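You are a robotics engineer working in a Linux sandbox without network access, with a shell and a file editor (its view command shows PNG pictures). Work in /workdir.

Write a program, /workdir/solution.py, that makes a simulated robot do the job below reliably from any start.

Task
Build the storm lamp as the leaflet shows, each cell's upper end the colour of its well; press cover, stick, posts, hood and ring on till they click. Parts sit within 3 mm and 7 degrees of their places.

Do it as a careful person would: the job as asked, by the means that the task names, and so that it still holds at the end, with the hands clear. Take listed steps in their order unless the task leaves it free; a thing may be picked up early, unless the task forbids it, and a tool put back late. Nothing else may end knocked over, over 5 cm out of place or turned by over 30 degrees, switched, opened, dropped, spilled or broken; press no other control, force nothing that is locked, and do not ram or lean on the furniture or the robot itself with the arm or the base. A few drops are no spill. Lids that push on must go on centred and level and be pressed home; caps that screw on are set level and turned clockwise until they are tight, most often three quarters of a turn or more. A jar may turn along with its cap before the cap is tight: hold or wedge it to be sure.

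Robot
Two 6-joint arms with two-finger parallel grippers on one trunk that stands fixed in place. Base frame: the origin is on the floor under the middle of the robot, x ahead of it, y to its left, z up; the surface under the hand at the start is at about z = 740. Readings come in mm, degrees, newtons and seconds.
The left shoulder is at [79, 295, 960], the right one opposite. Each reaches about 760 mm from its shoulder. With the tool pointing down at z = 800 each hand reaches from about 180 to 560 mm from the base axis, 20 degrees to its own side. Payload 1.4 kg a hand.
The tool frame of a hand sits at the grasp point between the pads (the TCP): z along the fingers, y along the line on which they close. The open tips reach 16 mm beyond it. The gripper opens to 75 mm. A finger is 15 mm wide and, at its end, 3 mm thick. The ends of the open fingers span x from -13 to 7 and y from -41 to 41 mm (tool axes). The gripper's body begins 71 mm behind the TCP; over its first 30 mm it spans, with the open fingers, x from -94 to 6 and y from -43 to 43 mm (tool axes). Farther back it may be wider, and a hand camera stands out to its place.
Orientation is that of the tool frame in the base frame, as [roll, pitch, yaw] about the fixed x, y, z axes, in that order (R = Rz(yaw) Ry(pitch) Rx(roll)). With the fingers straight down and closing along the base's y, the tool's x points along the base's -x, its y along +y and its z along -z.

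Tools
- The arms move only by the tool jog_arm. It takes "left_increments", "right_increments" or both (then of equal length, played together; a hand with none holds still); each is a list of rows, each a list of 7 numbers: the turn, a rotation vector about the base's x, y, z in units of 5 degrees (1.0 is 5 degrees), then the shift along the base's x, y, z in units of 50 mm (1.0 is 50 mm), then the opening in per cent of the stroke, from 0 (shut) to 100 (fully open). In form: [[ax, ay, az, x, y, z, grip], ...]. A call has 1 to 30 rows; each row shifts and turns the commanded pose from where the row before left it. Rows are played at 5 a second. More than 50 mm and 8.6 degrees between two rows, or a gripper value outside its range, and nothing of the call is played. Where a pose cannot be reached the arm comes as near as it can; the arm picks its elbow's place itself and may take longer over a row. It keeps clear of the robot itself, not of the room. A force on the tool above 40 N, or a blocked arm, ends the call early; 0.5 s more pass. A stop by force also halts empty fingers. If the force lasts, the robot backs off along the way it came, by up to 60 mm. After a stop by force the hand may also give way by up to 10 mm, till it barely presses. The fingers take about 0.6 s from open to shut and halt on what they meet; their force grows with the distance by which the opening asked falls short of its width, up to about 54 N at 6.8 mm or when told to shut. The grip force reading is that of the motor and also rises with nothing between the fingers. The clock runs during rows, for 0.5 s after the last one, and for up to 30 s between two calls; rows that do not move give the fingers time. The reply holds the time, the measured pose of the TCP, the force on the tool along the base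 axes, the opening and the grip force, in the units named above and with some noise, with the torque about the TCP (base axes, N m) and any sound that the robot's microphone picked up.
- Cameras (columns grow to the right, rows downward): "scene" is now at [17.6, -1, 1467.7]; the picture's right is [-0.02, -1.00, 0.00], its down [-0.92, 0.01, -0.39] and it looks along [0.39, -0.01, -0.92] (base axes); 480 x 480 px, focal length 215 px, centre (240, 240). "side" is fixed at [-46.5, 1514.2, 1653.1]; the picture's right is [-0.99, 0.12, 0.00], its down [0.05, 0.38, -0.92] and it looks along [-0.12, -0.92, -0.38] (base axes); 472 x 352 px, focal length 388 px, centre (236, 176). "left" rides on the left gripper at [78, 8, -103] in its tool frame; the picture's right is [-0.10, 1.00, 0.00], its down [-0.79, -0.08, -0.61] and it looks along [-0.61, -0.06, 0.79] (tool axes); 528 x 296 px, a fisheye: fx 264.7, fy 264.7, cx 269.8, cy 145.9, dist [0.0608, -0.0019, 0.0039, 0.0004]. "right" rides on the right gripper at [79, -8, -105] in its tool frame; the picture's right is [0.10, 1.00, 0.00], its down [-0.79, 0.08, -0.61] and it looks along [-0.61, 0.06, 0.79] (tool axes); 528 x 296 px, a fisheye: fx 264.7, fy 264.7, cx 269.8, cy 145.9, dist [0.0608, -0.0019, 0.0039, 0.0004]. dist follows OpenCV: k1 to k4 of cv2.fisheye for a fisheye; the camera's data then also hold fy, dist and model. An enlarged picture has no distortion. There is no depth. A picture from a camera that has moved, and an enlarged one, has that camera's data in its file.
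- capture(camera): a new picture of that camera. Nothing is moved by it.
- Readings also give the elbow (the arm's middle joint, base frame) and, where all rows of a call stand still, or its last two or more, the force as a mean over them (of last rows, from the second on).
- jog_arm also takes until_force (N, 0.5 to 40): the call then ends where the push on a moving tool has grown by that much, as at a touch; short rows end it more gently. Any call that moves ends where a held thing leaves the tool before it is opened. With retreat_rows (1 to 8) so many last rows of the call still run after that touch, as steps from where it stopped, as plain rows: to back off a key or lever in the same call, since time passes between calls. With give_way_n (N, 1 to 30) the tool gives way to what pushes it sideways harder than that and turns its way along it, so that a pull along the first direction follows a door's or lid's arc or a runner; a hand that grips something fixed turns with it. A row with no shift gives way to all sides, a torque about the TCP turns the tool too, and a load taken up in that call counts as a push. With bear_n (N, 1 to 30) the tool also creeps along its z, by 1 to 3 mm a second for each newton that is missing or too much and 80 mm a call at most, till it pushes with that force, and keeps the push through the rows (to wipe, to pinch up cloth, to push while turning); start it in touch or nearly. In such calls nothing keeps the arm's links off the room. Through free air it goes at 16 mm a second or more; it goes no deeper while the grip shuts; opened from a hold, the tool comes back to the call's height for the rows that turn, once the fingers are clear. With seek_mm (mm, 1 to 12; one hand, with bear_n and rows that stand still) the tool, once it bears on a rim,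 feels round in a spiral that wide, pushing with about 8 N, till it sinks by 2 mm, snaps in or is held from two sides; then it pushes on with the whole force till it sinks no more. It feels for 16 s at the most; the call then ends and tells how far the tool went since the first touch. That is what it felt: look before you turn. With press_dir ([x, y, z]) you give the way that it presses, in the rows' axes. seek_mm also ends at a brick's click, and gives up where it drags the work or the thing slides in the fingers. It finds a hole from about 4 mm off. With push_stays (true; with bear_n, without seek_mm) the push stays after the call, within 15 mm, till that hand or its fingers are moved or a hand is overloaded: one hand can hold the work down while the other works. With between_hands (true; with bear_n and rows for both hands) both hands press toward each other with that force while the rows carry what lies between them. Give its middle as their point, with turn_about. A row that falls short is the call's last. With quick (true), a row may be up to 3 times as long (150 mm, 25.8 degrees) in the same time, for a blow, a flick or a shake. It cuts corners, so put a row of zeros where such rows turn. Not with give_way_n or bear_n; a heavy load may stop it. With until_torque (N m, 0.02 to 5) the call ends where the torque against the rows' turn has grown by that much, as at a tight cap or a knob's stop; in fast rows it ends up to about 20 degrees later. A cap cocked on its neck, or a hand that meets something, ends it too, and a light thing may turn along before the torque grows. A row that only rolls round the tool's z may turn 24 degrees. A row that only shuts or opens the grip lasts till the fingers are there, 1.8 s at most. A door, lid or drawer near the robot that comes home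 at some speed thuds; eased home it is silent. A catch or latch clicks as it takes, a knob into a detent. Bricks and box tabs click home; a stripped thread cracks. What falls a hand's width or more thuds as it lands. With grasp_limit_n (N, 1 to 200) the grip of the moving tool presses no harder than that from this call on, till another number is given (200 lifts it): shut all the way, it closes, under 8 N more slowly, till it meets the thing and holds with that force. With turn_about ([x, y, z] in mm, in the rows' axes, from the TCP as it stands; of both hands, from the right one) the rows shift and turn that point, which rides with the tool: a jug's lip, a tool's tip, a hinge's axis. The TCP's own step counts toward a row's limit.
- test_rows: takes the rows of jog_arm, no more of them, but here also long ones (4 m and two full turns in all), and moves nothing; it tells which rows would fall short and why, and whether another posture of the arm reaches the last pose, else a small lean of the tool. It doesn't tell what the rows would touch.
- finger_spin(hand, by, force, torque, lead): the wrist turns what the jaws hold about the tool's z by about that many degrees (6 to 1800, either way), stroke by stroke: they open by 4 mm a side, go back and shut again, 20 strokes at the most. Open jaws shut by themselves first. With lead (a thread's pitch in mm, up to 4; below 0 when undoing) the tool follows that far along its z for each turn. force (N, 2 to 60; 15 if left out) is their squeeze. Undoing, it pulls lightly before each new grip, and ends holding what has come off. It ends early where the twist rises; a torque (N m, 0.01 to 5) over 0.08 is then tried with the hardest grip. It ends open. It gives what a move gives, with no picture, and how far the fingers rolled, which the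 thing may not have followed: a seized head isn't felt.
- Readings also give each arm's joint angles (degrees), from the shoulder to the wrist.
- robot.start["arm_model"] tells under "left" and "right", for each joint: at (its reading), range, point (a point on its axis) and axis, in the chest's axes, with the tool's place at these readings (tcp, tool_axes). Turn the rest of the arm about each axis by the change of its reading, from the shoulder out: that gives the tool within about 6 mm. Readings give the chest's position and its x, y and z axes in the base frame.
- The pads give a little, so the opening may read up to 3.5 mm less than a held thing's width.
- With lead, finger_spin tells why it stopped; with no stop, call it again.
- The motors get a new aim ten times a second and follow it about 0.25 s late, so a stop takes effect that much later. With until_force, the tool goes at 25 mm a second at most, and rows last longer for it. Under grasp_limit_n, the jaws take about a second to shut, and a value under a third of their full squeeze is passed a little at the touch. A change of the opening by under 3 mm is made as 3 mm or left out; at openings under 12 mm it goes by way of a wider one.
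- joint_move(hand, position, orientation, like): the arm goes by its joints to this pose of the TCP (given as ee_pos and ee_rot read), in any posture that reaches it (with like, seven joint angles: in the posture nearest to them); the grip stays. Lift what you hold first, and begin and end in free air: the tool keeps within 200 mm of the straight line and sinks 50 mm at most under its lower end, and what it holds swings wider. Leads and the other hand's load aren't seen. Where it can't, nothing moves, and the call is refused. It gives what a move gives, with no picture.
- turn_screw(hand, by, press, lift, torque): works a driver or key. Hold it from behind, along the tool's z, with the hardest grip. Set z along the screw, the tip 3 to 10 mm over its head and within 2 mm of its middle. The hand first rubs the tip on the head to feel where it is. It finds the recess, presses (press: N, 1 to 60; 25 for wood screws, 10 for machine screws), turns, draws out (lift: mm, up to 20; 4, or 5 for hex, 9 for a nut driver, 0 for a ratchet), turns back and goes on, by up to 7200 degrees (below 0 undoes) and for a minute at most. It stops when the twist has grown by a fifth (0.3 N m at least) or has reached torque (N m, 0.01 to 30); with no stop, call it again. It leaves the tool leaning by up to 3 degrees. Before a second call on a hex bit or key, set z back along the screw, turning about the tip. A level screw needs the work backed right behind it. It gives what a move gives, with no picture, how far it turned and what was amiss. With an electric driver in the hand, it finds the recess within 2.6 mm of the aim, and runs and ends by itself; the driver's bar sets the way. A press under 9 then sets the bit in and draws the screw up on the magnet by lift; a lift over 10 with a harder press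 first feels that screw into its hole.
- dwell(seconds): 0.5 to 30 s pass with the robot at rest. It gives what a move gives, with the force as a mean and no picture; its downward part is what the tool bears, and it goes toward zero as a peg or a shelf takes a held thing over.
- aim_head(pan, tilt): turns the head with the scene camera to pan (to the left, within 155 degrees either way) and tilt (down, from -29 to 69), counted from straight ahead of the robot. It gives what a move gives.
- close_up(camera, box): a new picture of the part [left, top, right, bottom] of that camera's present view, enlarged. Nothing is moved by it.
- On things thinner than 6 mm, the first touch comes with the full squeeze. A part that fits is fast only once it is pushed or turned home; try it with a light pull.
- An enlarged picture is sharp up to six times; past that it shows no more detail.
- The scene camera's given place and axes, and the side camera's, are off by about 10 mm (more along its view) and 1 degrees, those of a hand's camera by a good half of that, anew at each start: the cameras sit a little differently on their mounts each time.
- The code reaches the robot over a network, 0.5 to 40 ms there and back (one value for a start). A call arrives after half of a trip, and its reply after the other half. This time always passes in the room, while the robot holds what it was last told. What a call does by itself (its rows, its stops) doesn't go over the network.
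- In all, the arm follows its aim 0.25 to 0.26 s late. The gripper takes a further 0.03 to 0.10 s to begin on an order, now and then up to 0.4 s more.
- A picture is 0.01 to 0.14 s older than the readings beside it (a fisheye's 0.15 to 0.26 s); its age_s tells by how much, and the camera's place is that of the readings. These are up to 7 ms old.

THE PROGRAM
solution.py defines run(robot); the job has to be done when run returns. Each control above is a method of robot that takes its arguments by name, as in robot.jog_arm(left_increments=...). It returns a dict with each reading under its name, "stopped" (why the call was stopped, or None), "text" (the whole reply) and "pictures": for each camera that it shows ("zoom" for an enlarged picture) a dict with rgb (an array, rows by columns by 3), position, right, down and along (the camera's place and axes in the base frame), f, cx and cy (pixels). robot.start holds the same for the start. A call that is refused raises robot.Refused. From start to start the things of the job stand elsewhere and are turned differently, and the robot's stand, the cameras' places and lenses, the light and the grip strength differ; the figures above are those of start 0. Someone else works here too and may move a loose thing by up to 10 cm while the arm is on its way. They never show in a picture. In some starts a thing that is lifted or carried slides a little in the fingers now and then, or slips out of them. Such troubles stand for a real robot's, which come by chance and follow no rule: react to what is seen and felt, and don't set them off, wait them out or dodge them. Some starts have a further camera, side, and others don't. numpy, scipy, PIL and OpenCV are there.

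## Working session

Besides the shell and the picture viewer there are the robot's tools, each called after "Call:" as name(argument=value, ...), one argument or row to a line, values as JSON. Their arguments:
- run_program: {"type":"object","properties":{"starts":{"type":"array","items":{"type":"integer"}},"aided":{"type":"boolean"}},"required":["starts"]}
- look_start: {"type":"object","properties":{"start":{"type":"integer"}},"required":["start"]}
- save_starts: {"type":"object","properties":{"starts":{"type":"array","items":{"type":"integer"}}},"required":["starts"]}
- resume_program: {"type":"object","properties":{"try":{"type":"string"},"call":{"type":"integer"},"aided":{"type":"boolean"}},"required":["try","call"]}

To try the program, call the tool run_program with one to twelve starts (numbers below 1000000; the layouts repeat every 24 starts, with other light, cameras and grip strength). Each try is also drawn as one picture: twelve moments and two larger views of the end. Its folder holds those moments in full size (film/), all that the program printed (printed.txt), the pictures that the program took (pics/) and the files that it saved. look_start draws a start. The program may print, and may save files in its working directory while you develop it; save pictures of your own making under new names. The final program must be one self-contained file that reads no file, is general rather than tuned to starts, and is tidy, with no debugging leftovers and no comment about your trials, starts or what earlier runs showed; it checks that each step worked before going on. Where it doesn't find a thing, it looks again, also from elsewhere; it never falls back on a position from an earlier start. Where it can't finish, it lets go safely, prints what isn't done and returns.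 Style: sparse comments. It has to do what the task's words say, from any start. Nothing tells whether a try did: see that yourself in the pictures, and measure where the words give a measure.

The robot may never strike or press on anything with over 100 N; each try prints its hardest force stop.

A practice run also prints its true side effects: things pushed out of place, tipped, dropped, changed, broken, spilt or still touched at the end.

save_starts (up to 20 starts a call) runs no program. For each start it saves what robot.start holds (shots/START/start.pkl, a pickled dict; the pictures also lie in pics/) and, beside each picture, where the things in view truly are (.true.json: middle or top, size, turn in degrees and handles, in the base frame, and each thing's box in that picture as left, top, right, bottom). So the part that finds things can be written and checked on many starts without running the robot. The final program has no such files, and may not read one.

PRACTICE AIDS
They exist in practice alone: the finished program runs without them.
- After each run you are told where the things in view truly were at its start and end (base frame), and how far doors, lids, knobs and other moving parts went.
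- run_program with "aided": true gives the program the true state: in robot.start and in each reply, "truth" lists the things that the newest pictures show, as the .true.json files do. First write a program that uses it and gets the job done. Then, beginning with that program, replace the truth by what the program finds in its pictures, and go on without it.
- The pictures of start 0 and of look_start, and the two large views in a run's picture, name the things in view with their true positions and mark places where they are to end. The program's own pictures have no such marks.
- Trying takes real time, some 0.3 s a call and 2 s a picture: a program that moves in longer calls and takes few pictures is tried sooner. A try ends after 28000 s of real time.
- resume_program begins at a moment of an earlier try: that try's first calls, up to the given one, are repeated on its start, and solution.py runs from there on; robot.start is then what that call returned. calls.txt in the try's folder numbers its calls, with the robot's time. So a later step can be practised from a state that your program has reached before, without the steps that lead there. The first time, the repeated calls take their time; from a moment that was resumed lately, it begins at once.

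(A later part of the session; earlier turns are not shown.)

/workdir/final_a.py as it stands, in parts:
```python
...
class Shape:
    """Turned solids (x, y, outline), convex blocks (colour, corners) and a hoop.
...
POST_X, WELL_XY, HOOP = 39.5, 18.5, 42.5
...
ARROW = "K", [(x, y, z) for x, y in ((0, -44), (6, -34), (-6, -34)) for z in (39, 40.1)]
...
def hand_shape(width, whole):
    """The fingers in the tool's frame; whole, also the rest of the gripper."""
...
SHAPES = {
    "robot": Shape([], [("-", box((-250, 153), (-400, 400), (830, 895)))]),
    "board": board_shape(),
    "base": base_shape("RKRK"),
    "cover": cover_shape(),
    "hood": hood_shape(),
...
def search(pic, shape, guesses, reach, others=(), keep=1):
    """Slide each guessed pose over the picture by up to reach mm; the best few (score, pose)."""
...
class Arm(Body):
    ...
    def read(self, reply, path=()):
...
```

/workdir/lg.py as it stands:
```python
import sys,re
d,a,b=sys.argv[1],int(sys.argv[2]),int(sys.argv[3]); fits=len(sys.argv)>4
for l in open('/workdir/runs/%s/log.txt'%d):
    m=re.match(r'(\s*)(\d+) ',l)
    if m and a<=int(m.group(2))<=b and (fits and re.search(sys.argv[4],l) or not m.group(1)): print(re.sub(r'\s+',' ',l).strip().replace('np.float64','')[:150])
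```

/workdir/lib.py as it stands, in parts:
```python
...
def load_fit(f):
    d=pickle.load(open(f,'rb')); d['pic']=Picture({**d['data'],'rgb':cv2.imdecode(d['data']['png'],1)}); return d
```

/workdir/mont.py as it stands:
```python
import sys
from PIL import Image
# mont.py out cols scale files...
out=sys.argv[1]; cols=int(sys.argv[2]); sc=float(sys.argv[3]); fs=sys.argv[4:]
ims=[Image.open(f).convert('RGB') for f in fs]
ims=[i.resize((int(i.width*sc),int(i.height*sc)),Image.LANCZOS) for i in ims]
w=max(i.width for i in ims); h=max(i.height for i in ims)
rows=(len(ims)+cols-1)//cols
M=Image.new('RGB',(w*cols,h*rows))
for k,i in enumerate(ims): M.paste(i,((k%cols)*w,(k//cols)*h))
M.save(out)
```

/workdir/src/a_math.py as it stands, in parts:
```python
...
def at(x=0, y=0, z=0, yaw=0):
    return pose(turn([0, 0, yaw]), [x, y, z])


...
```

```bash
cd /workdir; python lg.py 044_start43 800 931 'post|cover' | cut -c1-130; ls runs/044_start43/ov | awk '$1>"0830" && $1<"0935"' | tr '\n' ' '
```

```text
800 r cover score 0.39 n 360 sur 2 [ 0.7 -0.3 0. -0.3 -0.5 0.7]
801 l cover score 0.33 n 388 sur 1 [-0.8 -0.8 -0.6 -0.1 0.1 0. ]
801 off [ 0.4 0.6 -0.3 0.2 0.3 -0. ] [3.1 0.8 1.2]
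804 r cover score 0.37 n 101 sur 1 [ 0.9 0.6 -0.3 0. 0.1 -0. ]
805 l cover score 0.33 n 384 sur 1 [-1.3 -1.3 -0.7 -0.1 0.1 0.2]
805 off [ 0.4 0.6 -0.2 0.5 -0.1 -0.1] [2.8 0.8 1.1]
805 left at [ 0.4 0.3 -0.2 0.5 -0.1 -0.1] False False
805 ===== s8 t=160
805 plan post 1.96 left 20.00
810 l post score 0.34 n 173 sur 2 [ 2.5 1.5 -0.9 -0.1 -0.5 0.1]
814 l post score 0.36 n 178 sur 5 [-1.3 -2.4 -0.7 0.2 0.3 -0.1]
817 l post score 0.38 n 172 sur 1 [ 0.3 -1.3 -1. 0.2 0. -0. ]
819 width 8.40
821 l post score 0.41 n 189 sur 1 [ 1.8 -0.9 0.7 -0. -0. -0. ]
826 view 22 2.13
830 l post score 0.41 n 187 sur 0 [ 0.1 -0.3 -1. 0.3 0.7 0.1]
831 l cover score 0.28 n 424 sur 1 [-1.4 -0.8 0.1 0.2 0.2 -0.1]
831 l post score 0.41 n 141 sur 0 [ 0.7 -0.4 -1.1 0.3 0.4 -0. ]
832 r cover score 0.29 n 387 sur 3 [-1.9 -2.1 -0.4 -0.2 -0.3 0.1]
832 r post score 0.37 n 83 sur 1 [-0.1 0.7 1.1 -0. 0. -0. ]
832 off [-5.9 2.1 26.2 0.6 1. 0.6] [ 2.4 -3.4 0.8]
836 l cover score 0.30 n 471 sur 1 [-0. 0.4 0. 0.2 -0.1 -0.1]
836 l post score 0.40 n 149 sur 1 [ 1.1 -0.7 -1. -0.1 -0.2 -0. ]
837 r cover score 0.32 n 414 sur 1 [-0.2 -1.3 -1.1 -0.1 -0.2 -0.5]
837 r post score 0.38 n 88 sur 1 [-0.2 0.6 0.3 0.1 0.3 -0. ]
837 off [-3. -0.3 11.2 -0. 0.3 0.2] [ 1.6 -1.6 -0.6]
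840 l cover score 0.30 n 472 sur 1 [ 0.5 -0.2 0.1 0.1 -0. -0.5]
840 l post score 0.40 n 149 sur 0 [ 1. -0.6 -1. -0. -0.1 -0. ]
841 r cover score 0.33 n 414 sur 1 [-0.4 -1.2 -1.1 -0.1 -0.1 -0.2]
841 r post score 0.40 n 88 sur 0 [-0. 0.3 -0. 0.1 0.2 -0. ]
841 off [-2. -1. 11.4 -0.2 0.1 1.4] [ 0.1 -2.1 -0.2]
844 l cover score 0.30 n 475 sur 0 [ 0.3 0.2 0.2 0.2 -0. 0.2]
844 l post score 0.40 n 149 sur 0 [ 0.8 -0.6 -1. -0. -0.1 0. ]
845 r cover score 0.32 n 417 sur 1 [-0.3 -1.3 -1. -0.1 -0.1 -0.3]
845 r post score 0.41 n 88 sur 0 [-0.1 0.4 -0. 0.1 0.2 -0. ]
845 off [-1.6 -0.3 11. 0. -0. 0.3] [ 1.4 -0.9 0.2]
851 l cover score 0.30 n 471 sur 1 [-0.1 0.5 0.6 0.2 -0. -0.3]
851 l post score 0.40 n 149 sur 0 [ 0.8 -0.5 -1. -0.1 -0.1 0. ]
852 r cover score 0.32 n 412 sur 1 [-0.3 -1.3 -1.1 -0.1 0. -0.1]
852 r post score 0.38 n 88 sur 0 [-0.2 0.4 -0.1 0.1 0.2 -0. ]
852 off [-2.2 -0.3 11.4 0.1 0.1 0.8] [ 3.9 -2.8 1.7]
859 l cover score 0.30 n 497 sur 1 [ 0.5 -0.3 -0. 0.1 -0. 0.9]
859 l post score 0.42 n 141 sur 0 [ 0.4 -0.3 -1.4 0.3 0.5 0. ]
860 r cover score 0.33 n 434 sur 2 [-0.7 -1.1 -1.2 -0.1 0. -0.3]
860 r post score 0.42 n 82 sur 1 [ 0.2 -0.2 -0.6 -0.1 -0.2 -0. ]
860 off [ 1. 1.1 3.7 0.3 -0.4 -0.5] [ 3.6 -2.3 0.7]
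860 SKIP press
861 l cover score 0.29 n 496 sur 0 [ 0.1 0. 0. 0.1 -0.1 0.1]
861 l post score 0.42 n 141 sur 0 [ 0.5 -0.3 -0.9 0.3 0.5 -0. ]
862 r cover score 0.33 n 429 sur 1 [-0.3 -1.5 -1.2 -0.1 -0. -0.1]
862 r post score 0.43 n 85 sur 0 [ 0.1 0.1 -0.3 -0.1 -0.1 -0. ]
862 off [ 1. 1.1 3.7 0.3 -0.4 -0.6] [ 3.6 -2.3 0.7]
865 l cover score 0.31 n 498 sur 1 [-0.5 0.5 -0.1 0.1 -0. 0.4]
865 l post score 0.39 n 153 sur 6 [ 0.7 -0.4 -6.1 -1.9 2.4 -0.1]
866 r cover score 0.35 n 437 sur 1 [ 0. -1.5 -1.1 -0.1 -0. 0.7]
866 r post score 0.41 n 123 sur 1 [ 0.4 0.5 -1.5 0.1 0.6 -0. ]
866 off [ 1. 1.2 -1. -1.6 1.7 -0.7] [ 2.7 -2. 1.9]
866 left at [ 2.5 2.6 -1.1 -1.6 1.7 -0.7] False False
866 plan post 3.72 left 19.36
870 l post score 0.38 n 179 sur 1 [ 1.1 0.6 -0.9 0. 0.1 -0. ]
873 l post score 0.39 n 175 sur 1 [-0.2 0.8 -1. 0.2 0.3 -0.1]
877 l post score 0.42 n 181 sur 1 [ 0.2 0.2 -0.8 0.4 0.4 -0.3]
881 width 8.40
883 l post score 0.41 n 187 sur 1 [ 2.2 -1. 0.4 0.1 -0.2 -0.2]
885 view 21 1.66
888 l post score 0.40 n 187 sur 0 [ 0.1 -0.2 -0.9 0.3 0.7 0.2]
889 l cover score 0.29 n 453 sur 0 [ 0.3 -0.5 0.3 0.1 -0. 0.2]
889 l post score 0.40 n 141 sur 0 [ 0.6 -0.4 -0.9 0.2 0.3 -0. ]
890 r cover score 0.28 n 483 sur 4 [ 1.5 -1.5 0.6 -0.3 -0.3 -0.3]
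890 r post score 0.41 n 92 sur 1 [-0.4 0.8 0.9 -0. -0. -0. ]
890 off [-4.1 0.4 24.6 -0.2 0.8 0.5] [ 3.1 -2.4 -0.6]
895 l cover score 0.30 n 463 sur 2 [-0.3 -0.6 1.8 0. 0.1 -0.4]
895 l post score 0.40 n 150 sur 0 [ 0.4 -0.4 -1.2 0.2 0.4 0. ]
896 r cover score 0.32 n 472 sur 1 [-0.3 -0.4 -0.5 -0.2 0. 0.3]
896 r post score 0.36 n 97 sur 5 [ 1.2 -0.6 -1.4 -0.2 -0.2 -0. ]
896 off [-2.2 0.2 8.6 -0. 0.2 0.4] [-5.3 3.8 -2.1]
902 l cover score 0.30 n 464 sur 2 [ 0.7 0.9 -1.3 0.2 -0.2 -0.1]
902 l post score 0.40 n 146 sur 0 [ 0.6 -0.4 -0.7 0.1 0.2 0. ]
903 r cover score 0.30 n 469 sur 1 [-0.3 -0.8 -0.6 -0.2 0. 0.3]
903 r post score 0.39 n 97 sur 2 [-0.6 0.8 0.3 0. 0.2 0. ]
903 off [-1.3 0.2 14.2 0.2 -0.5 0.1] [ 4. -2.8 1.2]
909 l cover score 0.30 n 475 sur 3 [ 1. 1.1 -1.1 0.1 -0.2 0.1]
909 l post score 0.41 n 146 sur 1 [ 1.1 -0.7 -0.8 -0.1 -0.1 0. ]
910 r cover score 0.32 n 462 sur 1 [-0.2 -1.2 -0.7 -0.2 0. 0. ]
910 r post score 0.38 n 98 sur 9 [-1.2 0.8 -0.5 0.1 0.4 0. ]
910 off [-1.8 -0.6 12.3 0.1 -0.6 -0.8] [ 5.6 -3.2 1.4]
916 l cover score 0.30 n 465 sur 1 [-0.4 -0.7 0.8 -0.1 0. -0.1]
916 l post score 0.40 n 149 sur 0 [ 0.9 -0.5 -0.9 0. 0.1 0. ]
917 r cover score 0.32 n 459 sur 1 [-0.4 -1.1 -0.8 -0.2 0. 0. ]
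917 r post score 0.39 n 97 sur 0 [ 0.3 0.1 -0.5 -0.1 0. -0. ]
917 off [-2. -1.5 10.8 0. -0.9 -0.6] [-3.1 2.9 -1.7]
924 l cover score 0.31 n 469 sur 2 [-0.4 0.9 -0. 0. -0.1 -1. ]
924 l post score 0.42 n 145 sur 0 [ 0.7 -0.5 -0.9 0. 0.1 0. ]
925 r cover score 0.35 n 453 sur 1 [-0.3 -1.5 -1. -0.1 0. 0. ]
925 r post score 0.41 n 95 sur 0 [-0.2 0.3 0. -0. 0.1 0. ]
925 off [-4.2 -0.8 1.7 -0. 0.3 0.7] [-2.3 2.2 -1.2]
925 SKIP press
926 l cover score 0.31 n 479 sur 0 [-0. 0.2 -0.1 0.1 -0.1 -0.1]
926 l post score 0.42 n 145 sur 0 [ 0.7 -0.5 -0.9 0.1 0.2 0. ]
927 r cover score 0.34 n 461 sur 1 [-0.2 -1.4 -0.9 -0.1 0. -0.1]
927 r post score 0.41 n 95 sur 0 [-0.2 0.3 0.1 0.1 0.1 -0. ]
927 off [-4.2 -0.8 1.9 -0. 0.2 0.8] [-2.3 2.2 -1.2]
929 TRUTH guard post [287.0, -74.0, 745.0] 90
930 l cover score 0.31 n 482 sur 1 [ 0. 1. -0.2 0.1 -0.2 -0.5]
930 l post score 0.16 n 174 sur 183 [ -6.8 -12.2 4.2 2.5 2.7 1. ]
931 r cover score 0.35 n 448 sur 1 [-0.1 -1.8 -0.8 -0.2 0. -0.3]
931 r post score 0.11 n 123 sur -1 [ 5.6 -3.8 -6.4 2.5 0.3 0. ]
931 off [-4.3 -0.8 1.9 -0. 0.2 0.9] [-5. 4.3 -2.5]
0830.jpg 0831.jpg 0832.jpg 0836.jpg 0837.jpg 0840.jpg 0841.jpg 0844.jpg 0845.jpg 0851.jpg 0852.jpg 0859.jpg 0860.jpg 0861.jpg 0862.jpg 0865.jpg 0866.jpg 0869.jpg 0870.jpg 0873.jpg 0877.jpg 0883.jpg 0888.jpg 0889.jpg 0890.jpg 0895.jpg 0896.jpg 0902.jpg 0903.jpg 0909.jpg 0910.jpg 0916.jpg 0917.jpg 0924.jpg 0925.jpg 0926.jpg 0927.jpg 0930.jpg 0931.jpg 
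```

```bash
cd /workdir; python mont.py m.png 4 0.8 runs/044_start43/ov/{0851,0852,0859,0860,0916,0917,0924,0925}.jpg; python -c "
from PIL import Image; print(Image.open('/workdir/m.png').size)"
```

```text
(1688, 844)
```

View /workdir/m.png

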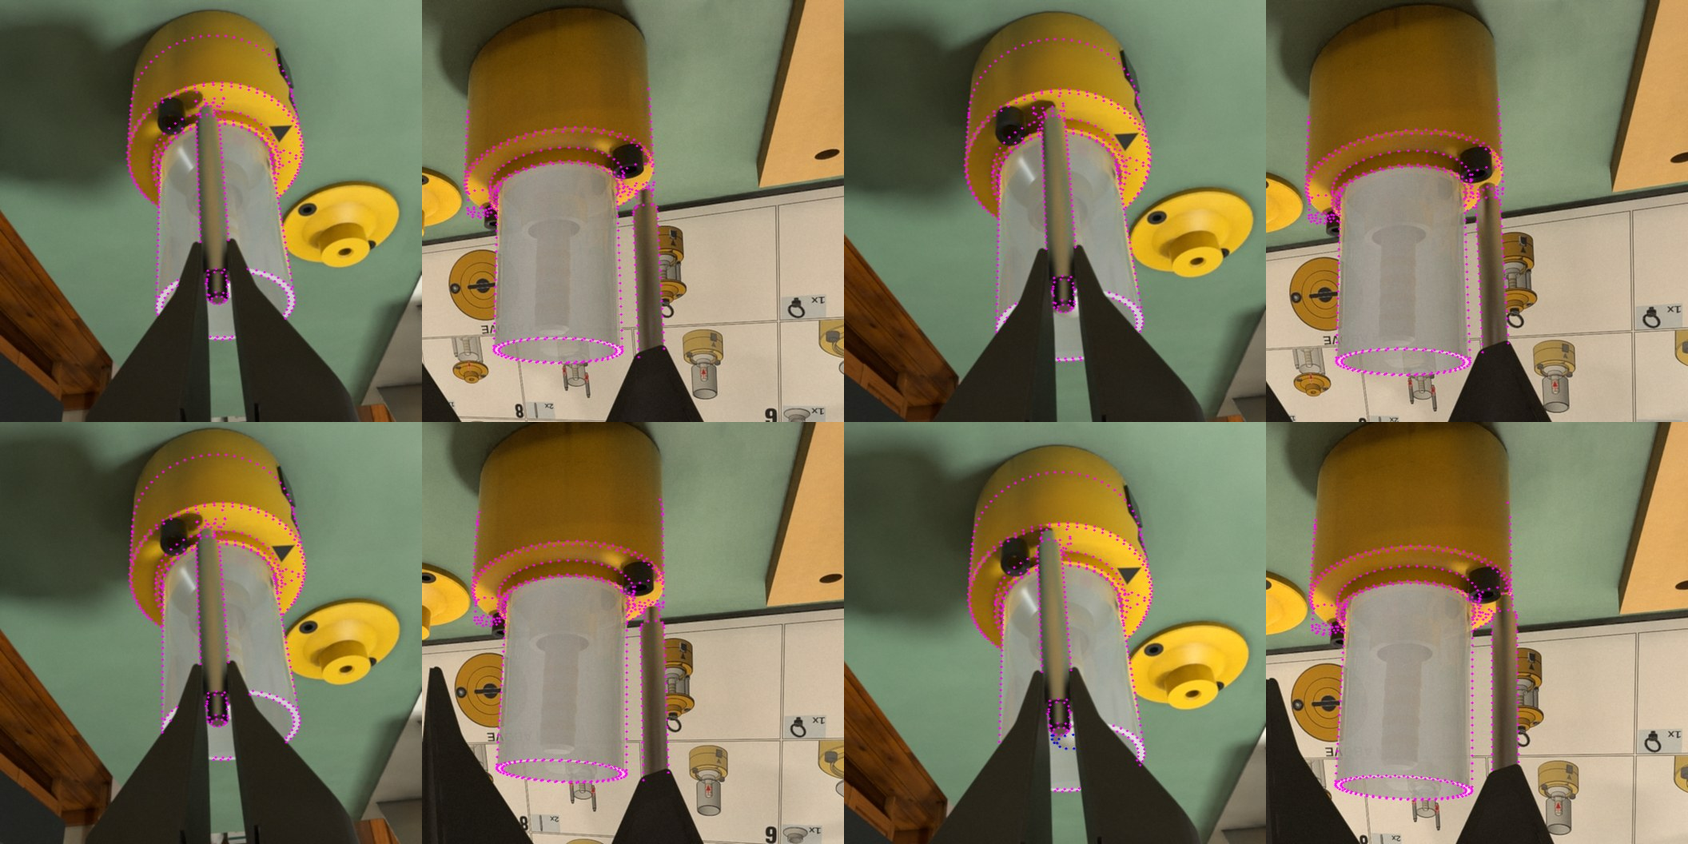

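```bash
cd /workdir; cat src/d_vision.py; grep -n "MARKS" -B8 -A14 src/i_find.py | sed -n 1,90p; cat lib.py
```

```text
# ---------------------------------------------------------------- pictures

class Picture:
    """A picture with its lens. Poses here are in the camera's frame."""

    def __init__(self, data):
        self.rgb, self.f, self.dist = data["rgb"], data["f"], data.get("dist")
        self.centre = np.array([data["cx"], data["cy"]]) - 0.5
        self.limit = np.array(self.rgb.shape[1::-1]) - 1
        axes = np.array([data["right"], data["down"], data["along"]]).T
        self.read = pose(Rotation.from_matrix(axes).as_matrix(), data["position"])
        smooth = cv2.GaussianBlur(self.rgb.astype(np.float32), (0, 0), 0.7)
        r, g, b = cv2.split(smooth)
        top = smooth.max(2)
        v = top + 15
        green = cv2.GaussianBlur((g - (r + b) / 2) / v, (0, 0), 0.7)
        self.tone = np.dstack([16 * np.sqrt(smooth + 8), 150 * green])
        red = step(((r - g) / v - 0.2) / 0.1) * step((0.16 - (g - b) / v) / 0.08)
        yellow = step((r - 0.92 * g) / v / 0.07) * step(((g - b) / v - 0.17) / 0.15)
        black = step((0.3 - (top - smooth.min(2)) / v) / 0.12) * step((140 - top) / 70) * step((0.06 - green) / 0.045)
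        blue = step(((b - r) / v - 0.12) / 0.12)
        white = step((smooth.min(2) - 150) / 70)
        self.kinds = np.dstack([0 * r, yellow, black, red, blue, white])
        self.maps = {}

    def pixel(self, P):
        if self.dist is None:
            return self.centre + self.f * P[..., :2] / np.maximum(P[..., 2:], 1e-3)
        r = np.hypot(P[..., 0], P[..., 1]) + 1e-9
        t = np.arctan2(r, P[..., 2])
        return self.centre + (self.f * t * np.polyval([*self.dist[::-1], 1], t * t) / r)[..., None] * P[..., :2]

    def ray(self, u):
        d = (np.asarray(u, float) - self.centre) / self.f
        if self.dist is None:
            return unit(np.concatenate([d, np.ones_like(d[..., :1])], -1))
        r = np.linalg.norm(d, axis=-1, keepdims=True) + 1e-9
        t = r
        for _ in range(6):
            t = r / np.polyval([*self.dist[::-1], 1], t * t)
        return np.concatenate([d / r * np.sin(t), np.cos(t)], -1)

    def shows(self, u, margin=2):
        return ((u >= margin) & (u <= self.limit - margin)).all(-1)

    def edge_map(self, direction, one, other):
        """At half size: how well each place suits an edge from one colour to another."""
        if not self.maps:
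            half = cv2.resize(self.tone, None, fx=0.5, fy=0.5, interpolation=cv2.INTER_AREA)
            self.maps["slopes"] = cv2.Sobel(half, -1, 1, 0) / 8, cv2.Sobel(half, -1, 0, 1) / 8
            self.maps["kinds"] = self.kinds[::2, ::2]
        key = direction, one, other
        if key not in self.maps:
            c, s = np.float32(np.cos(direction * np.pi / 8)), np.float32(np.sin(direction * np.pi / 8))
            if direction % 8 not in self.maps:
                gx, gy = self.maps["slopes"]
                g = np.linalg.norm(gx * c + gy * s, axis=2) - np.linalg.norm(gy * c - gx * s, axis=2)
                g = np.maximum(g - 0.3, 0)
                self.maps[direction % 8] = g / (g + 4)
            shift = round(1.6 * s), round(1.6 * c)
            sides = [np.roll(self.maps["kinds"][..., k], (sign * shift[0], sign * shift[1]), (0, 1))
                     for sign in (1, -1) for k in (one, other)]
            worth = self.maps[direction % 8] * suits(*sides, one == other, one == 0)
            self.maps[key] = cv2.GaussianBlur(worth, (0, 0), 0.9)
        return self.maps[key]


def suits(a_before, b_before, a_after, b_after, same, unknown):
    """How well the colours on both sides agree with an edge from a to b."""
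    crease = np.where(unknown, 0.6, 0.2 + 0.45 * np.minimum(a_before, a_after))
    border = 0.1 + 0.9 * step(3 * (a_before - b_before - a_after + b_after) - 0.1)
    return np.where(same, crease, border).astype(np.float32)


class Edges:
    """The edges of a shape that a picture should show when the shape is at T."""

    def __init__(self, pic, shape, T, others=(), spacing=6):
        eye = inv(T)[:3, 3]
        mm = norm(shape.middle - eye) / pic.f
        P, along, faces = shape.outline(eye, spacing * mm)
        u = pic.pixel(apply(T, P))
        ok = pic.shows(u) & (apply(T, P)[:, 2] > 20)
        self.share = ok.mean()
        P, along, faces, u = P[ok], along[ok], faces[ok], u[ok]
        side = unit(np.cross(P - eye, along)) * min(0.3, mm)
        rays = unit(np.vstack([P - side, P + side]) - eye)
        depth, face = shape.cast(eye, rays)
        stuff = shape.stuff[face]
        free = face[:len(P)] != face[len(P):]
        for other, S in others:
            D = inv(S) @ T
            d, f = other.cast(apply(D, eye), rays @ D[:3, :3].T)
            front = d < depth - 0.2
            depth[front], face[front], stuff[front] = d[front], -2, other.stuff[f[front]]
        depth, face, stuff = depth.reshape(2, -1), face.reshape(2, -1), stuff.reshape(2, -1)
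        own = (face == faces[:, 0]) | (face == faces[:, 1])
        ok = own.any(0) & (face[0] != face[1]) & (own | (depth > np.linalg.norm(P - eye, axis=1) - 2)).all(0)
        if shape.plain:
            ok &= np.isinf(depth).any(0) | (face == -2).any(0)
        self.share *= ok.sum() / max(1, free.sum())
        self.T, self.P, self.u, self.stuff, self.mm = T, P[ok], u[ok], stuff[:, ok], mm
        self.contour = (own[0].astype(int) - own[1])[ok]
        t = unit(pic.pixel(apply(T, self.P + 0.1 * along[ok])) - self.u)
        n = np.c_[-t[:, 1], t[:, 0]]
        self.n = n * np.sign(((pic.pixel(apply(T, self.P + side[ok])) - self.u) * n).sum(1))[:, None]
        self.pic = pic

    def rates(self):
        """Pixels across each edge for each of the six nudges."""
        moved = [self.pic.pixel(apply(nudge(self.T, 0.01 * e), self.P)) for e in np.eye(6)]
        return np.stack([((u - self.u) * self.n).sum(1) * 100 for u in moved], 1)

    def across(self, image, offsets, aside=0):
        q = self.u + aside * self.n[:, ::-1] * [1, -1]
        q = (q[:, None] + offsets[None, :, None] * self.n[:, None]).astype(np.float32)
        return cv2.remap(image, q[..., 0], q[..., 1], cv2.INTER_LINEAR, borderMode=cv2.BORDER_REPLICATE)

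    def steps(self, reach, most):
        """The clearest steps of colour across each edge: offset in pixels and worth."""
        s = np.arange(-reach - 3, reach + 3.01, 0.5)
        tone = sum(self.across(self.pic.tone, s, aside) for aside in (-1.5, 0, 1.5)) / 3
        g = np.linalg.norm(tone[:, 2:] - tone[:, :-2], axis=2)
        before, mid, after = g[:, 4:-6], g[:, 5:-5], g[:, 6:-4]
        offset = s[6:-6] + 0.25 * (before - after) / np.minimum(before + after - 2 * mid, -1e-6)
        kinds, rows = self.across(self.pic.kinds, s), np.arange(len(self.u))
        a, b = kinds[rows, :, self.stuff[0]], kinds[rows, :, self.stuff[1]]
        worth = suits(a[:, 1:-11], b[:, 1:-11], a[:, 11:-1], b[:, 11:-1],
                      (self.stuff[0] == self.stuff[1])[:, None], (self.stuff[0] == 0)[:, None])
        sharp = np.maximum(mid - np.minimum(g[:, :-10], g[:, 10:]) - 0.8, 0)
        worth = worth * ((mid > before) & (mid >= after)) * sharp / (sharp + 4)
        best = np.argsort(-worth, axis=1)[:, :most]
        worth = np.take_along_axis(worth, best, 1)
        return np.where(worth > 0, np.take_along_axis(offset, best, 1), 99), worth

    def slide(self, reach):
        """The score of the edges at each shift, in steps of two pixels."""
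        n = int(reach / 2) + 1
        total = np.zeros((2 * n + 1, 2 * n + 1), np.float32)
        bins = np.round(np.arctan2(self.n[:, 1], self.n[:, 0]) * 8 / np.pi).astype(int) % 16
        for (x, y), direction, one, other in zip(np.round((self.u - 0.5) / 2).astype(int), bins, *self.stuff):
            x0, y0 = max(0, x - n), max(0, y - n)
            part = self.pic.edge_map(direction, one, other)[y0:y + n + 1, x0:x + n + 1]
            total[y0 - y + n:, x0 - x + n:][:part.shape[0], :part.shape[1]] += part
        return total / max(len(self.u), 12)


class Sight:
    """A fitted pose, how well it agrees with the picture, and its information matrix."""

    def __init__(self, T, score=0.0, info=None, count=0):
        self.T, self.score, self.count = T, score, count
        self.info = np.zeros((6, 6)) if info is None else info


def settle(edges, prior, spread, starts):
    """Robust linear fit of the edges from many starts; prior is (nudge, information)."""
    J = edges.rates()
    centre, stiff = prior
    offset, worth = edges.steps(int(np.clip(3 * spread + 2, 3, 30)), 6 if spread > 2 else 3)
    tries = np.random.default_rng(0).multivariate_normal(np.zeros(6), np.linalg.inv(stiff), starts)
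    tries *= np.minimum(1, 1.5 * spread / (np.sqrt(((tries @ J.T) ** 2).mean(1)) + 1e-9))[:, None]
    tries[0] = 0
    JJ = (J[:, :, None] * J[:, None, :]).reshape(len(J), 36)
    for width in np.geomspace(max(0.9, spread / 2), 0.8, 9):
        pull = worth * np.exp(-0.5 * ((offset - (tries @ J.T)[..., None]) / width) ** 2)
        pick = pull.argmax(2)
        aim, pull = offset[np.arange(len(J)), pick], pull.max(2)
        weight = pull / width ** 2 / 4
        tries = np.linalg.solve((weight @ JJ).reshape(-1, 6, 6) + stiff,
                                ((weight * aim) @ J + stiff @ centre)[..., None])[..., 0]
    merit = pull.sum(1) / 4 - 0.5 * (((tries - centre) @ stiff) * (tries - centre)).sum(1)
    best = merit.argmax()
    # Blur and glare widen or narrow a contour, so its width says little about depth.
    G = np.c_[J, edges.contour]
    info = G.T @ (pull[best][:, None] * G) / 2 + np.diag([0] * 6 + [8])
    info = info[:6, :6] - np.outer(info[6, :6], info[6, :6]) / info[6, 6]
    return Sight(nudge(edges.T, tries[best]), pull[best].sum() / max(len(J), 12), info, len(J))


def refine(pic, shape, T, sigma, others=(), spread=4.0, start=None):
    """Fit a shape that is expected at T and lies within a few pixels of start."""
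    stiff = sigma if np.ndim(sigma) == 2 else np.diag(1 / np.square(np.asarray(sigma, float)))
    sight = Sight(T if start is None else start)
    for width, starts, spacing in ((spread, 40, 8), (min(spread, 2), 16, 6), (1, 1, 5)):
        edges = Edges(pic, shape, sight.T, others, spacing)
        if len(edges.u) < 8:
            return Sight(T)
        sight = settle(edges, (gap(sight.T, T), stiff), width, starts)
    return sight


def search(pic, shape, guesses, reach, others=(), keep=1):
    """Slide each guessed pose over the picture by up to reach mm; the best few (score, pose)."""
    found = []
    for T in guesses:
        edges = Edges(pic, shape, T, others, 8)
        scores = edges.slide(reach / edges.mm)
        n, middle = len(scores) // 2, apply(T, shape.middle)
        for _ in range(keep):
            y, x = np.unravel_index(scores.argmax(), scores.shape)
            ray = pic.ray(pic.pixel(middle) + 2 * np.array([x - n, y - n]))
            found.append((float(scores[y, x]), pose(T[:3, :3], T[:3, 3] + ray * norm(middle) - middle)))
            cv2.circle(scores, (int(x), int(y)), 4, -1, -1)
    return sorted(found, key=lambda f: -f[0])[:keep]
211-            finds = [(*find, kind) for kind in (CELLS if part.kind in CELLS and not lying else [part.kind])
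212-                     for find in self.sightings(pic, middle[:2], kind, rest, others, 0)]
213-            merit, sight, T, kind = max(finds, key=lambda find: find[0], default=(0, None, None, None))
214-            self.say("inspect", part.kind, [round(find[0], 2) for find in finds], kind)
215-            if merit > 0.27 and kind == part.kind and not self.taken(kind, T, part):
216-                part.merit = merit
217-                self.stand(part, T, 10)
218-                self.take_in(pic, part, sight)
219:                if part.kind not in MARKS or self.read_marks(pic, part):
220-                    return True
221-        return False
222-
223-    def pin_down(self, part, T):
224-        """Make sure, from several sides, of a part that rests askew or on something."""
225-        shape, good, turned = part.shape, 0, part.kind not in ("cover", "hood")
226-        part.put(None, T, [8] * 6, pose(p=shape.middle))
227-        middle = apply(T, shape.middle)
228-        for count, pic in enumerate(self.close_looks(patch(middle, shape.size, middle[2]), shape.size, 1)):
229-            camera = pic.arm.camera
230-            if (self.sense(pic, part, 0.22) or 0) > 0.25:
231-                good += 1
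232-                if not turned:
233-                    T, others = part.place(camera), self.scenery(camera, part)
234-                    yaw = max(range(0, 180, 5), key=lambda yaw: search(pic, shape, [T @ at(yaw=yaw)], 1, others)[0][0])
235-                    part.attach(None, at(yaw=yaw))
236-                    part.loosen([0, 0, 0, 0, 0, 4])
237-                    self.sense(pic, part)
238:                    turned = part.kind not in MARKS or self.read_marks(pic, part)
239-            self.say("pin", part.kind, good, part.place()[:3, 3], tilt_of(part.place()))
240-            if good > 1 and turned or good < count:
241-                break
242-        return good > 1 and turned and self.can_rest(part) and not self.taken(part.kind, part.place(), part, BROAD)
243-
244-    def can_rest(self, part):
245-        """Whether a part lies over the table, and is borne on all sides of its middle."""
246-        balls = part_balls(part.kind, part.place())
247-        room = distances(balls[:, :3], self.obstacles(part)) - balls[:, 3]
248-        sides = np.array([turn([0, 0, a])[0, :2] for a in range(0, 360, 30)])
249-        borne = (balls[room < 9, :2] - part.middle()[:2]) @ sides.T
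250-        return (balls[:, 2] - balls[:, 3]).min() > TABLE - 7 and borne.max(0, initial=-99).min() > -10
251-
252-    def read_marks(self, pic, part):
253-        """Turn the base or the cover to where its key or arrow shows, and read the wells' colours."""
254:        camera, (mark, period) = pic.arm.camera, MARKS[part.kind]
255-        others, scores = self.scenery(camera, part), {}
256-        for yaw in range(0, 360, period):
257-            T = part.place(camera) @ at(yaw=yaw)
258-            sight = refine(pic, mark, T, [0.3] * 5 + [1], others + [(part.shape, T)], 2)
259-            scores[yaw] = sight.score
260-        second, best = sorted(scores, key=scores.get)[-2:]
261-        self.say("marks", part.kind, {k: round(v, 2) for k, v in scores.items()})
262-        if scores[best] < max(0.25, scores[second] + 0.15):
263-            return False
264-        part.attach(None, at(yaw=best))
265-        if part.kind == "base":
266-            around = np.radians(np.arange(0, 360, 10))
267-            rim = np.c_[14.5 * np.cos(around), 14.5 * np.sin(around), 33.7 + 0 * around]
268-            pixels = [pic.pixel(apply(part.place(camera) @ at(x, y), rim)).clip(0, pic.limit).astype(int)
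import glob,pickle,sys,time,os
_src=''.join(open(f).read() for f in sorted(glob.glob('/workdir/src/*.py')))
open('/tmp/_lamp_%d.py'%os.getuid(),'w').write(_src)
exec(compile(_src,'/tmp/_lamp_%d.py'%os.getuid(),'exec'))
from PIL import Image
np.set_printoptions(precision=2,suppress=True,linewidth=160)
def draw(pic,items,z=2,others=(),im=None,spacing=7,colour=None):
    if im is None: im=cv2.resize(pic.rgb,None,fx=z,fy=z,interpolation=cv2.INTER_CUBIC)
    for k,(M,T) in enumerate(items):
        e=Edges(pic,M,T,[o for o in list(items)+list(others) if o[1] is not T],spacing)
        for u in (e.u+.5)*z-.5: cv2.circle(im,tuple(np.round(u*16).astype(int)),int(10+5*z),colour or [(255,0,255),(0,255,255),(255,80,0),(0,0,255)][k%4],-1,cv2.LINE_AA,4)
    return im
def save(ims,name='pics/a.png',cols=3):
    h=max(i.shape[0] for i in ims);w=max(i.shape[1] for i in ims)
    M=np.zeros((h*((len(ims)+cols-1)//cols),w*min(cols,len(ims)),3),np.uint8)
    for k,i in enumerate(ims): M[k//cols*h:k//cols*h+i.shape[0],k%cols*w:k%cols*w+i.shape[1]]=i
    Image.fromarray(M).save('/workdir/'+name)
def bundle(build,par,free,views,Ls=(3,2.5,2,1.5,1.2,1,1,1),pw=None):
    par=dict(par); Ts=[v[1] for v in views]; N=len(free)+6*len(views)
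    for L in Ls:
        Js=[];Os=[];Ws=[]; M=build(par); Ms=[(build({**par,k:par[k]+1e-3}),build({**par,k:par[k]-1e-3})) for k in free]
        for i,v in enumerate(views):
            pic=v[0]; T=Ts[i]; e=Edges(pic,M,T,v[2] if len(v)>2 else (),4); eye=inv(T)[:3,3]
            J=np.zeros((len(e.u),N)); J[:,len(free)+6*i:][:,:6]=e.rates()
            from scipy.spatial import cKDTree
            for j,Mk in enumerate(Ms):
                for sg,M2 in zip((1,-1),Mk):
                    P2=M2.outline(eye,4*e.mm)[0]; d,ix=cKDTree(P2).query(e.P)
                    col=((pic.pixel(apply(T,P2[ix]))-e.u)*e.n).sum(1)*1e3*sg
                    J[d<.01,j]=col[d<.01]
            o,w=e.steps(int(3*L+2),4); Js.append(J);Os.append(o);Ws.append(w)
        J=np.vstack(Js);o=np.vstack(Os);w=np.vstack(Ws);d=np.zeros(N)
        for _ in range(8):
            pull=w*np.exp(-.5*((o-(J@d)[:,None])/L)**2); aim=o[np.arange(len(o)),pull.argmax(1)]; W=pull.max(1)
            d=np.linalg.solve(J.T@(W[:,None]*J)+np.diag(np.r_[np.full(len(free),3.),np.tile(pw or [.3]*6,len(views))]),J.T@(W*aim))
        for j,k in enumerate(free): par[k]+=d[j]
        Ts=[nudge(T,d[len(free)+6*i:][:6]) for i,T in enumerate(Ts)]
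    return par,Ts,W.mean()
NAMES={'lamp base':'base','cell cover':'cover','lamp hood':'hood','light stick':'stick','reflector':'reflector','clear globe':'globe','guard post':'post','carrying ring':'ring','lamp parts board':'board'}
def true_poses(truth):
    out=[]
    for t in (truth['things'] if isinstance(truth,dict) else truth):
        n=NAMES.get(t['name'])
        if t['name']=='lamp cell': n='red cell' if t['tilt']<90 else 'black cell'
        if not n: continue
        T=at(*t['centre'],t['yaw'])
        if n=='ring': T=T@pose(turn([t['tilt'],0,0]))
        T=T@at(y=1 if n=='base' else 0,z=-t['size'][2]/2)
        out.append((n,T,t))
    return out
def load_fit(f):
    d=pickle.load(open(f,'rb')); d['pic']=Picture({**d['data'],'rgb':cv2.imdecode(d['data']['png'],1)}); return d
```

```bash
cd /workdir; ls -d runs/*/fits | wc -l; ls -d runs/*/fits | tr '\n' ' '; df -h /workdir | tail -1
```

```text
82
runs/023_start0/fits runs/023_start2/fits runs/023_start4/fits runs/024_start0/fits runs/024_start2/fits runs/024_start9/fits runs/025_start24/fits runs/025_start25/fits runs/025_start27/fits runs/025_start29/fits runs/025_start31/fits runs/025_start33/fits runs/025_start36/fits runs/025_start38/fits runs/025_start41/fits runs/025_start43/fits runs/025_start46/fits runs/025_start47/fits runs/027_start1/fits runs/027_start11/fits runs/027_start5/fits runs/028_start1/fits runs/029_start13/fits runs/029_start14/fits runs/029_start17/fits runs/029_start2/fits runs/029_start20/fits runs/029_start23/fits runs/031_start10/fits runs/031_start15/fits runs/031_start21/fits runs/031_start3/fits runs/031_start6/fits runs/031_start9/fits runs/033_start16/fits runs/033_start19/fits runs/033_start4/fits runs/033_start8/fits runs/034_start12/fits runs/034_start16/fits runs/034_start18/fits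 runs/034_start19/fits runs/034_start22/fits runs/034_start8/fits runs/035_start48/fits runs/035_start49/fits runs/035_start50/fits runs/035_start51/fits runs/035_start52/fits runs/035_start53/fits runs/035_start54/fits runs/035_start55/fits runs/035_start56/fits runs/035_start57/fits runs/035_start58/fits runs/035_start59/fits runs/036_start12/fits runs/036_start13/fits runs/036_start14/fits runs/036_start15/fits runs/036_start16/fits runs/036_start18/fits runs/037_start10/fits runs/037_start17/fits runs/037_start21/fits runs/037_start5/fits runs/038_start12/fits runs/038_start14/fits runs/038_start15/fits runs/038_start16/fits runs/040_start12/fits runs/040_start14/fits runs/040_start20/fits runs/040_start7/fits runs/041_start14/fits runs/041_start7/fits runs/042_start19/fits runs/042_start2/fits runs/044_start19/fits runs/044_start43/fits runs/044_start5/fits runs/044_start67/fits /dev/vda        252G   27G   55G  34% /
```

```bash
cd /workdir; cat > ty.py <<'E'
from lib import *
import random
socket = (6.4, 40, "K", 6.4, 50, "K", 4.5, 50, "K", 3.4, 48.8, "K.", 3.4, 40)
MK=Shape([(POST_X,0,socket),(-POST_X,0,socket)],[ARROW])
yaws=list(range(-60,61,3))
def one(f):
    d=load_fit(f); pic=d['pic']
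    key=[k for k in d['parts'] if k[0]=='cover'][0]
    if key not in d['fits']: return None
    T=d['parts'][key]
    others=[(SHAPES[k[0]],S) for k,S in d['parts'].items() if k!=key]+[(hand_shape(w,True),S) for w,S in d['hands']]
    t=time.time()
    a=np.array([search(pic,SHAPES['cover'],[T@at(yaw=y)],1,others)[0][0] for y in yaws])
    b=np.array([search(pic,MK,[T@at(yaw=y)],1,others+[(SHAPES['cover'],T@at(yaw=y))])[0][0] for y in yaws])
    return a,b,time.time()-t
def show(f):
    r=one(f)
    if r is None: return
    o=f.split('/')[1]+' '+f[-8:-4]
    for v in r[:2]:
        far=np.abs(yaws)>8; i=np.where(far,v,-1).argmax()
        o+=' | at0 %.3f far %.3f @%d'%(v[~far].max(),v[i],yaws[i])
    print(o,'%.1fs'%r[2])
for n in (801,831,832,851,852,889,890): show('runs/044_start43/fits/%04d.pkl'%n)
import re
for run in ['044_start67','035_start50','035_start53','037_start10','037_start21','042_start2','040_start20']:
    L=open('runs/%s/log.txt'%run).read()
    for s in ('s8','s9','s10'):
        m=re.search(r'(\d+) ===== %s '%s,L)
        if not m: continue
        n=int(re.search(r'(\d+) +off',L[m.end():]).group(1))
        for k in (n-1,n):
            if os.path.exists('runs/%s/fits/%04d.pkl'%(run,k)): show('runs/%s/fits/%04d.pkl'%(run,k))
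E
python ty.py
```

```text
044_start43 0801 | at0 0.374 far 0.427 @27 | at0 0.115 far 0.405 @27 0.6s
044_start43 0831 | at0 0.391 far 0.446 @27 | at0 0.099 far 0.396 @27 0.6s
044_start43 0832 | at0 0.334 far 0.413 @27 | at0 0.083 far 0.331 @27 0.5s
044_start43 0851 | at0 0.398 far 0.437 @27 | at0 0.125 far 0.384 @27 0.6s
044_start43 0852 | at0 0.333 far 0.404 @27 | at0 0.107 far 0.346 @27 0.6s
044_start43 0889 | at0 0.397 far 0.443 @27 | at0 0.093 far 0.382 @24 0.6s
044_start43 0890 | at0 0.329 far 0.413 @27 | at0 0.112 far 0.351 @27 0.6s
044_start67 0563 | at0 0.501 far 0.499 @42 | at0 0.000 far 0.193 @-54 0.3s
044_start67 0564 | at0 0.406 far 0.366 @57 | at0 0.366 far 0.236 @9 0.6s
044_start67 0606 | at0 0.392 far 0.355 @-9 | at0 0.349 far 0.163 @-9 0.5s
044_start67 0660 | at0 0.418 far 0.405 @9 | at0 0.256 far 0.160 @9 0.5s
044_start67 0661 | at0 0.432 far 0.401 @-12 | at0 0.401 far 0.142 @-9 0.5s
035_start50 0520 | at0 0.453 far 0.477 @-48 | at0 0.273 far 0.164 @54 0.4s
035_start50 0521 | at0 0.393 far 0.336 @-9 | at0 0.372 far 0.196 @-9 0.6s
035_start50 0561 | at0 0.408 far 0.377 @15 | at0 0.353 far 0.168 @12 0.6s
035_start50 0562 | at0 0.396 far 0.358 @9 | at0 0.345 far 0.193 @9 0.5s
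035_start50 0605 | at0 0.402 far 0.389 @-9 | at0 0.439 far 0.230 @-24 0.5s
035_start50 0606 | at0 0.404 far 0.369 @-12 | at0 0.319 far 0.107 @-39 0.5s
035_start53 0641 | at0 0.478 far 0.426 @-12 | at0 0.396 far 0.137 @54 0.5s
035_start53 0642 | at0 0.412 far 0.374 @9 | at0 0.336 far 0.215 @-9 0.5s
035_start53 0715 | at0 0.387 far 0.350 @9 | at0 0.371 far 0.219 @9 0.5s
035_start53 0853 | at0 0.376 far 0.423 @-24 | at0 0.243 far 0.152 @9 0.4s
035_start53 0854 | at0 0.424 far 0.385 @-12 | at0 0.417 far 0.139 @9 0.5s
037_start10 0531 | at0 0.510 far 0.513 @-9 | at0 0.000 far 0.337 @-36 0.4s
037_start10 0532 | at0 0.426 far 0.380 @9 | at0 0.411 far 0.138 @9 0.5s
037_start10 0586 | at0 0.407 far 0.357 @9 | at0 0.393 far 0.277 @9 0.6s
037_start10 0640 | at0 0.464 far 0.420 @9 | at0 0.467 far 0.122 @9 0.5s
037_start10 0641 | at0 0.409 far 0.370 @9 | at0 0.393 far 0.190 @9 0.5s
037_start21 0593 | at0 0.439 far 0.393 @-48 | at0 0.412 far 0.124 @-51 0.6s
037_start21 0594 | at0 0.415 far 0.376 @60 | at0 0.363 far 0.219 @9 0.5s
037_start21 0657 | at0 0.514 far 0.508 @-36 | at0 0.562 far 0.221 @54 0.4s
037_start21 0658 | at0 0.383 far 0.362 @54 | at0 0.317 far 0.158 @-15 0.5s
037_start21 0717 | at0 0.423 far 0.403 @-9 | at0 0.225 far 0.170 @12 0.5s
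037_start21 0718 | at0 0.412 far 0.375 @-12 | at0 0.364 far 0.130 @-9 0.5s
042_start2 0706 | at0 0.442 far 0.422 @48 | at0 0.510 far 0.260 @-57 0.4s
042_start2 0707 | at0 0.394 far 0.352 @9 | at0 0.367 far 0.230 @-9 0.6s
042_start2 0756 | at0 0.406 far 0.365 @15 | at0 0.369 far 0.166 @12 0.6s
042_start2 0757 | at0 0.406 far 0.374 @9 | at0 0.372 far 0.209 @9 0.5s
042_start2 0819 | at0 0.400 far 0.379 @-9 | at0 0.446 far 0.217 @-9 0.5s
042_start2 0820 | at0 0.414 far 0.380 @9 | at0 0.347 far 0.112 @-39 0.5s
040_start20 0748 | at0 0.482 far 0.526 @51 | at0 0.000 far 0.209 @-36 0.3s
040_start20 0749 | at0 0.426 far 0.394 @-12 | at0 0.324 far 0.199 @-9 0.5s
040_start20 0788 | at0 0.463 far 0.421 @30 | at0 0.409 far 0.151 @-54 0.6s
040_start20 0789 | at0 0.404 far 0.365 @12 | at0 0.355 far 0.193 @9 0.5s
040_start20 0850 | at0 0.435 far 0.394 @9 | at0 0.338 far 0.207 @-9 0.5s
040_start20 0851 | at0 0.432 far 0.388 @9 | at0 0.434 far 0.175 @9 0.5s
```

```bash
cd /workdir; grep -n "\.pick(\|self.press(\|push_home\|\.pushed\|MARKS\|base_shape\|cover_shape" src/*.py; sed -n 266,280p src/i_find.py; grep -n "def slide" -A12 src/d_vision.py | head -3; cat src/b_shape.py | sed -n 1,60p
```

```text
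src/c_parts.py:20:def base_shape(colours):
src/c_parts.py:32:def cover_shape():
src/c_parts.py:76:    "base": base_shape("RKRK"),
src/c_parts.py:77:    "cover": cover_shape(),
src/c_parts.py:94:MARKS = {"base": (Shape([], [KEY]), 90), "cover": (Shape([], [ARROW]), 180)}
src/i_find.py:219:                if part.kind not in MARKS or self.read_marks(pic, part):
src/i_find.py:238:                    turned = part.kind not in MARKS or self.read_marks(pic, part)
src/i_find.py:254:        camera, (mark, period) = pic.arm.camera, MARKS[part.kind]
src/i_find.py:275:            part.shape = base_shape(self.wells)
src/j_job.py:347:            self.pick(arm, part, G)
src/k_lamp.py:124:            self.press(arm, part, inv(part.T), part.T[:3, 3], 36)
src/k_lamp.py:129:    def push_home(self, part):
src/k_lamp.py:152:        self.press(arm, part, G, tip, 42 if kind in CLICKS else 12)
src/k_lamp.py:153:        part.clicked = arm.snaps > snaps or part.pushed
src/k_lamp.py:154:        part.pushed = True
src/k_lamp.py:184:        part.clicked = part.pushed = False
src/k_lamp.py:195:            self.pick(arm, part, G)
src/k_lamp.py:280:        arm = self.push_home(part) if part.parent is self.host(part) else self.bring(part, seats)
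            around = np.radians(np.arange(0, 360, 10))
            rim = np.c_[14.5 * np.cos(around), 14.5 * np.sin(around), 33.7 + 0 * around]
            pixels = [pic.pixel(apply(part.place(camera) @ at(x, y), rim)).clip(0, pic.limit).astype(int)
                      for x, y in WELLS]
            red = np.array([pic.kinds[u[:, 1], u[:, 0], STUFF["R"]].mean() for u in pixels])
            self.say("wells", red * 10)
            if np.diff(np.sort(red))[1] < 0.12:
                return False
            self.wells = ["R" if value > np.median(red) else "K" for value in red]
            part.shape = base_shape(self.wells)
        return True

    def recognise(self, pic, spot, part, heights):
        """Whether a missing part is near a spot: standing, lying, or fallen onto something at one of these heights."""
        kind, others = part.kind, self.scenery(pic.arm.camera)
138:    def slide(self, reach):
139-        """The score of the edges at each shift, in steps of two pixels."""
140-        n = int(reach / 2) + 1


# ---------------------------------------------------------------- shapes

STUFF = {"-": 0, "Y": 1, "K": 2, "R": 3, "B": 4, "W": 5}


class Shape:
    """Turned solids (x, y, outline), convex blocks (colour, corners) and a hoop.

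    An outline runs r, z, colour, r, z, ...: Yellow, blacK, Red, Blue, White or
    any (-), with a dot after the colour where the next corner shows no edge.
    A plain shape shows only its silhouette.
    """

    def __init__(self, turned=(), blocks=(), hoop=None, plain=False):
        self.hoop, self.plain = hoop, plain
        cones, stuff, self.rims, self.lines, self.blocks = [], [], [], [], []
        for x, y, outline in turned:
            r, z, colours = outline[0::3], outline[1::3], outline[2::3]
            first, last = len(cones), len(cones) + len(colours) - 1
            for i, colour in enumerate(colours):
                cones.append((x, y, r[i], z[i], r[i + 1], z[i + 1]))
                stuff.append(STUFF[colour[0]])
            for i in range(len(r)):
                if r[i] > 0 and not (i and colours[i - 1].endswith(".")):
                    self.rims.append((x, y, r[i], z[i], max(first, first + i - 1), min(last, first + i)))
        self.cones = np.array(cones, float).reshape(-1, 6)
        reach = [(x + s * r, y + s * r, z) for x, y, *ends in cones
                 for r, z in (ends[:2], ends[2:]) for s in (-1, 1)]
        for colour, corners in blocks:
            corners = np.array(corners, float)
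            planes = np.unique(ConvexHull(corners).equations.round(4), axis=0)
            touch = np.abs(corners @ planes[:, :3].T + planes[:, 3]) < 0.03
            for i, j in itertools.combinations(range(len(corners)), 2):
                faces = np.flatnonzero(touch[i] & touch[j]) + len(stuff)
                if len(faces) > 1:
                    self.lines.append((corners[i], corners[j], faces[0], faces[1]))
            self.blocks.append((planes, len(stuff)))
            stuff += [STUFF[colour]] * len(planes)
            reach += list(corners)
        if hoop:
            height, radius, _ = hoop
            a = np.arange(96) * np.pi / 48
            self.beads = np.c_[radius * np.cos(a), 0 * a, height + radius * np.sin(a)]
            stuff.append(STUFF["K"])
            reach += list(self.beads)
        self.stuff = np.array(stuff + [0])
        low, high = np.min(reach, axis=0), np.max(reach, axis=0)
        self.middle, self.size = (low + high) / 2, norm(high - low) / 2
        self.radius = max(high[:2] - low[:2]) / 2

    def outline(self, eye, spacing):
        """Points on all edges and contours: place, tangent, the faces on both sides."""
        rows = []

        def add(points, tangents, a, b):
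            rows.append(np.column_stack([points, np.broadcast_to(tangents, points.shape),
                                         np.full(len(points), a), np.full(len(points), b)]))
```

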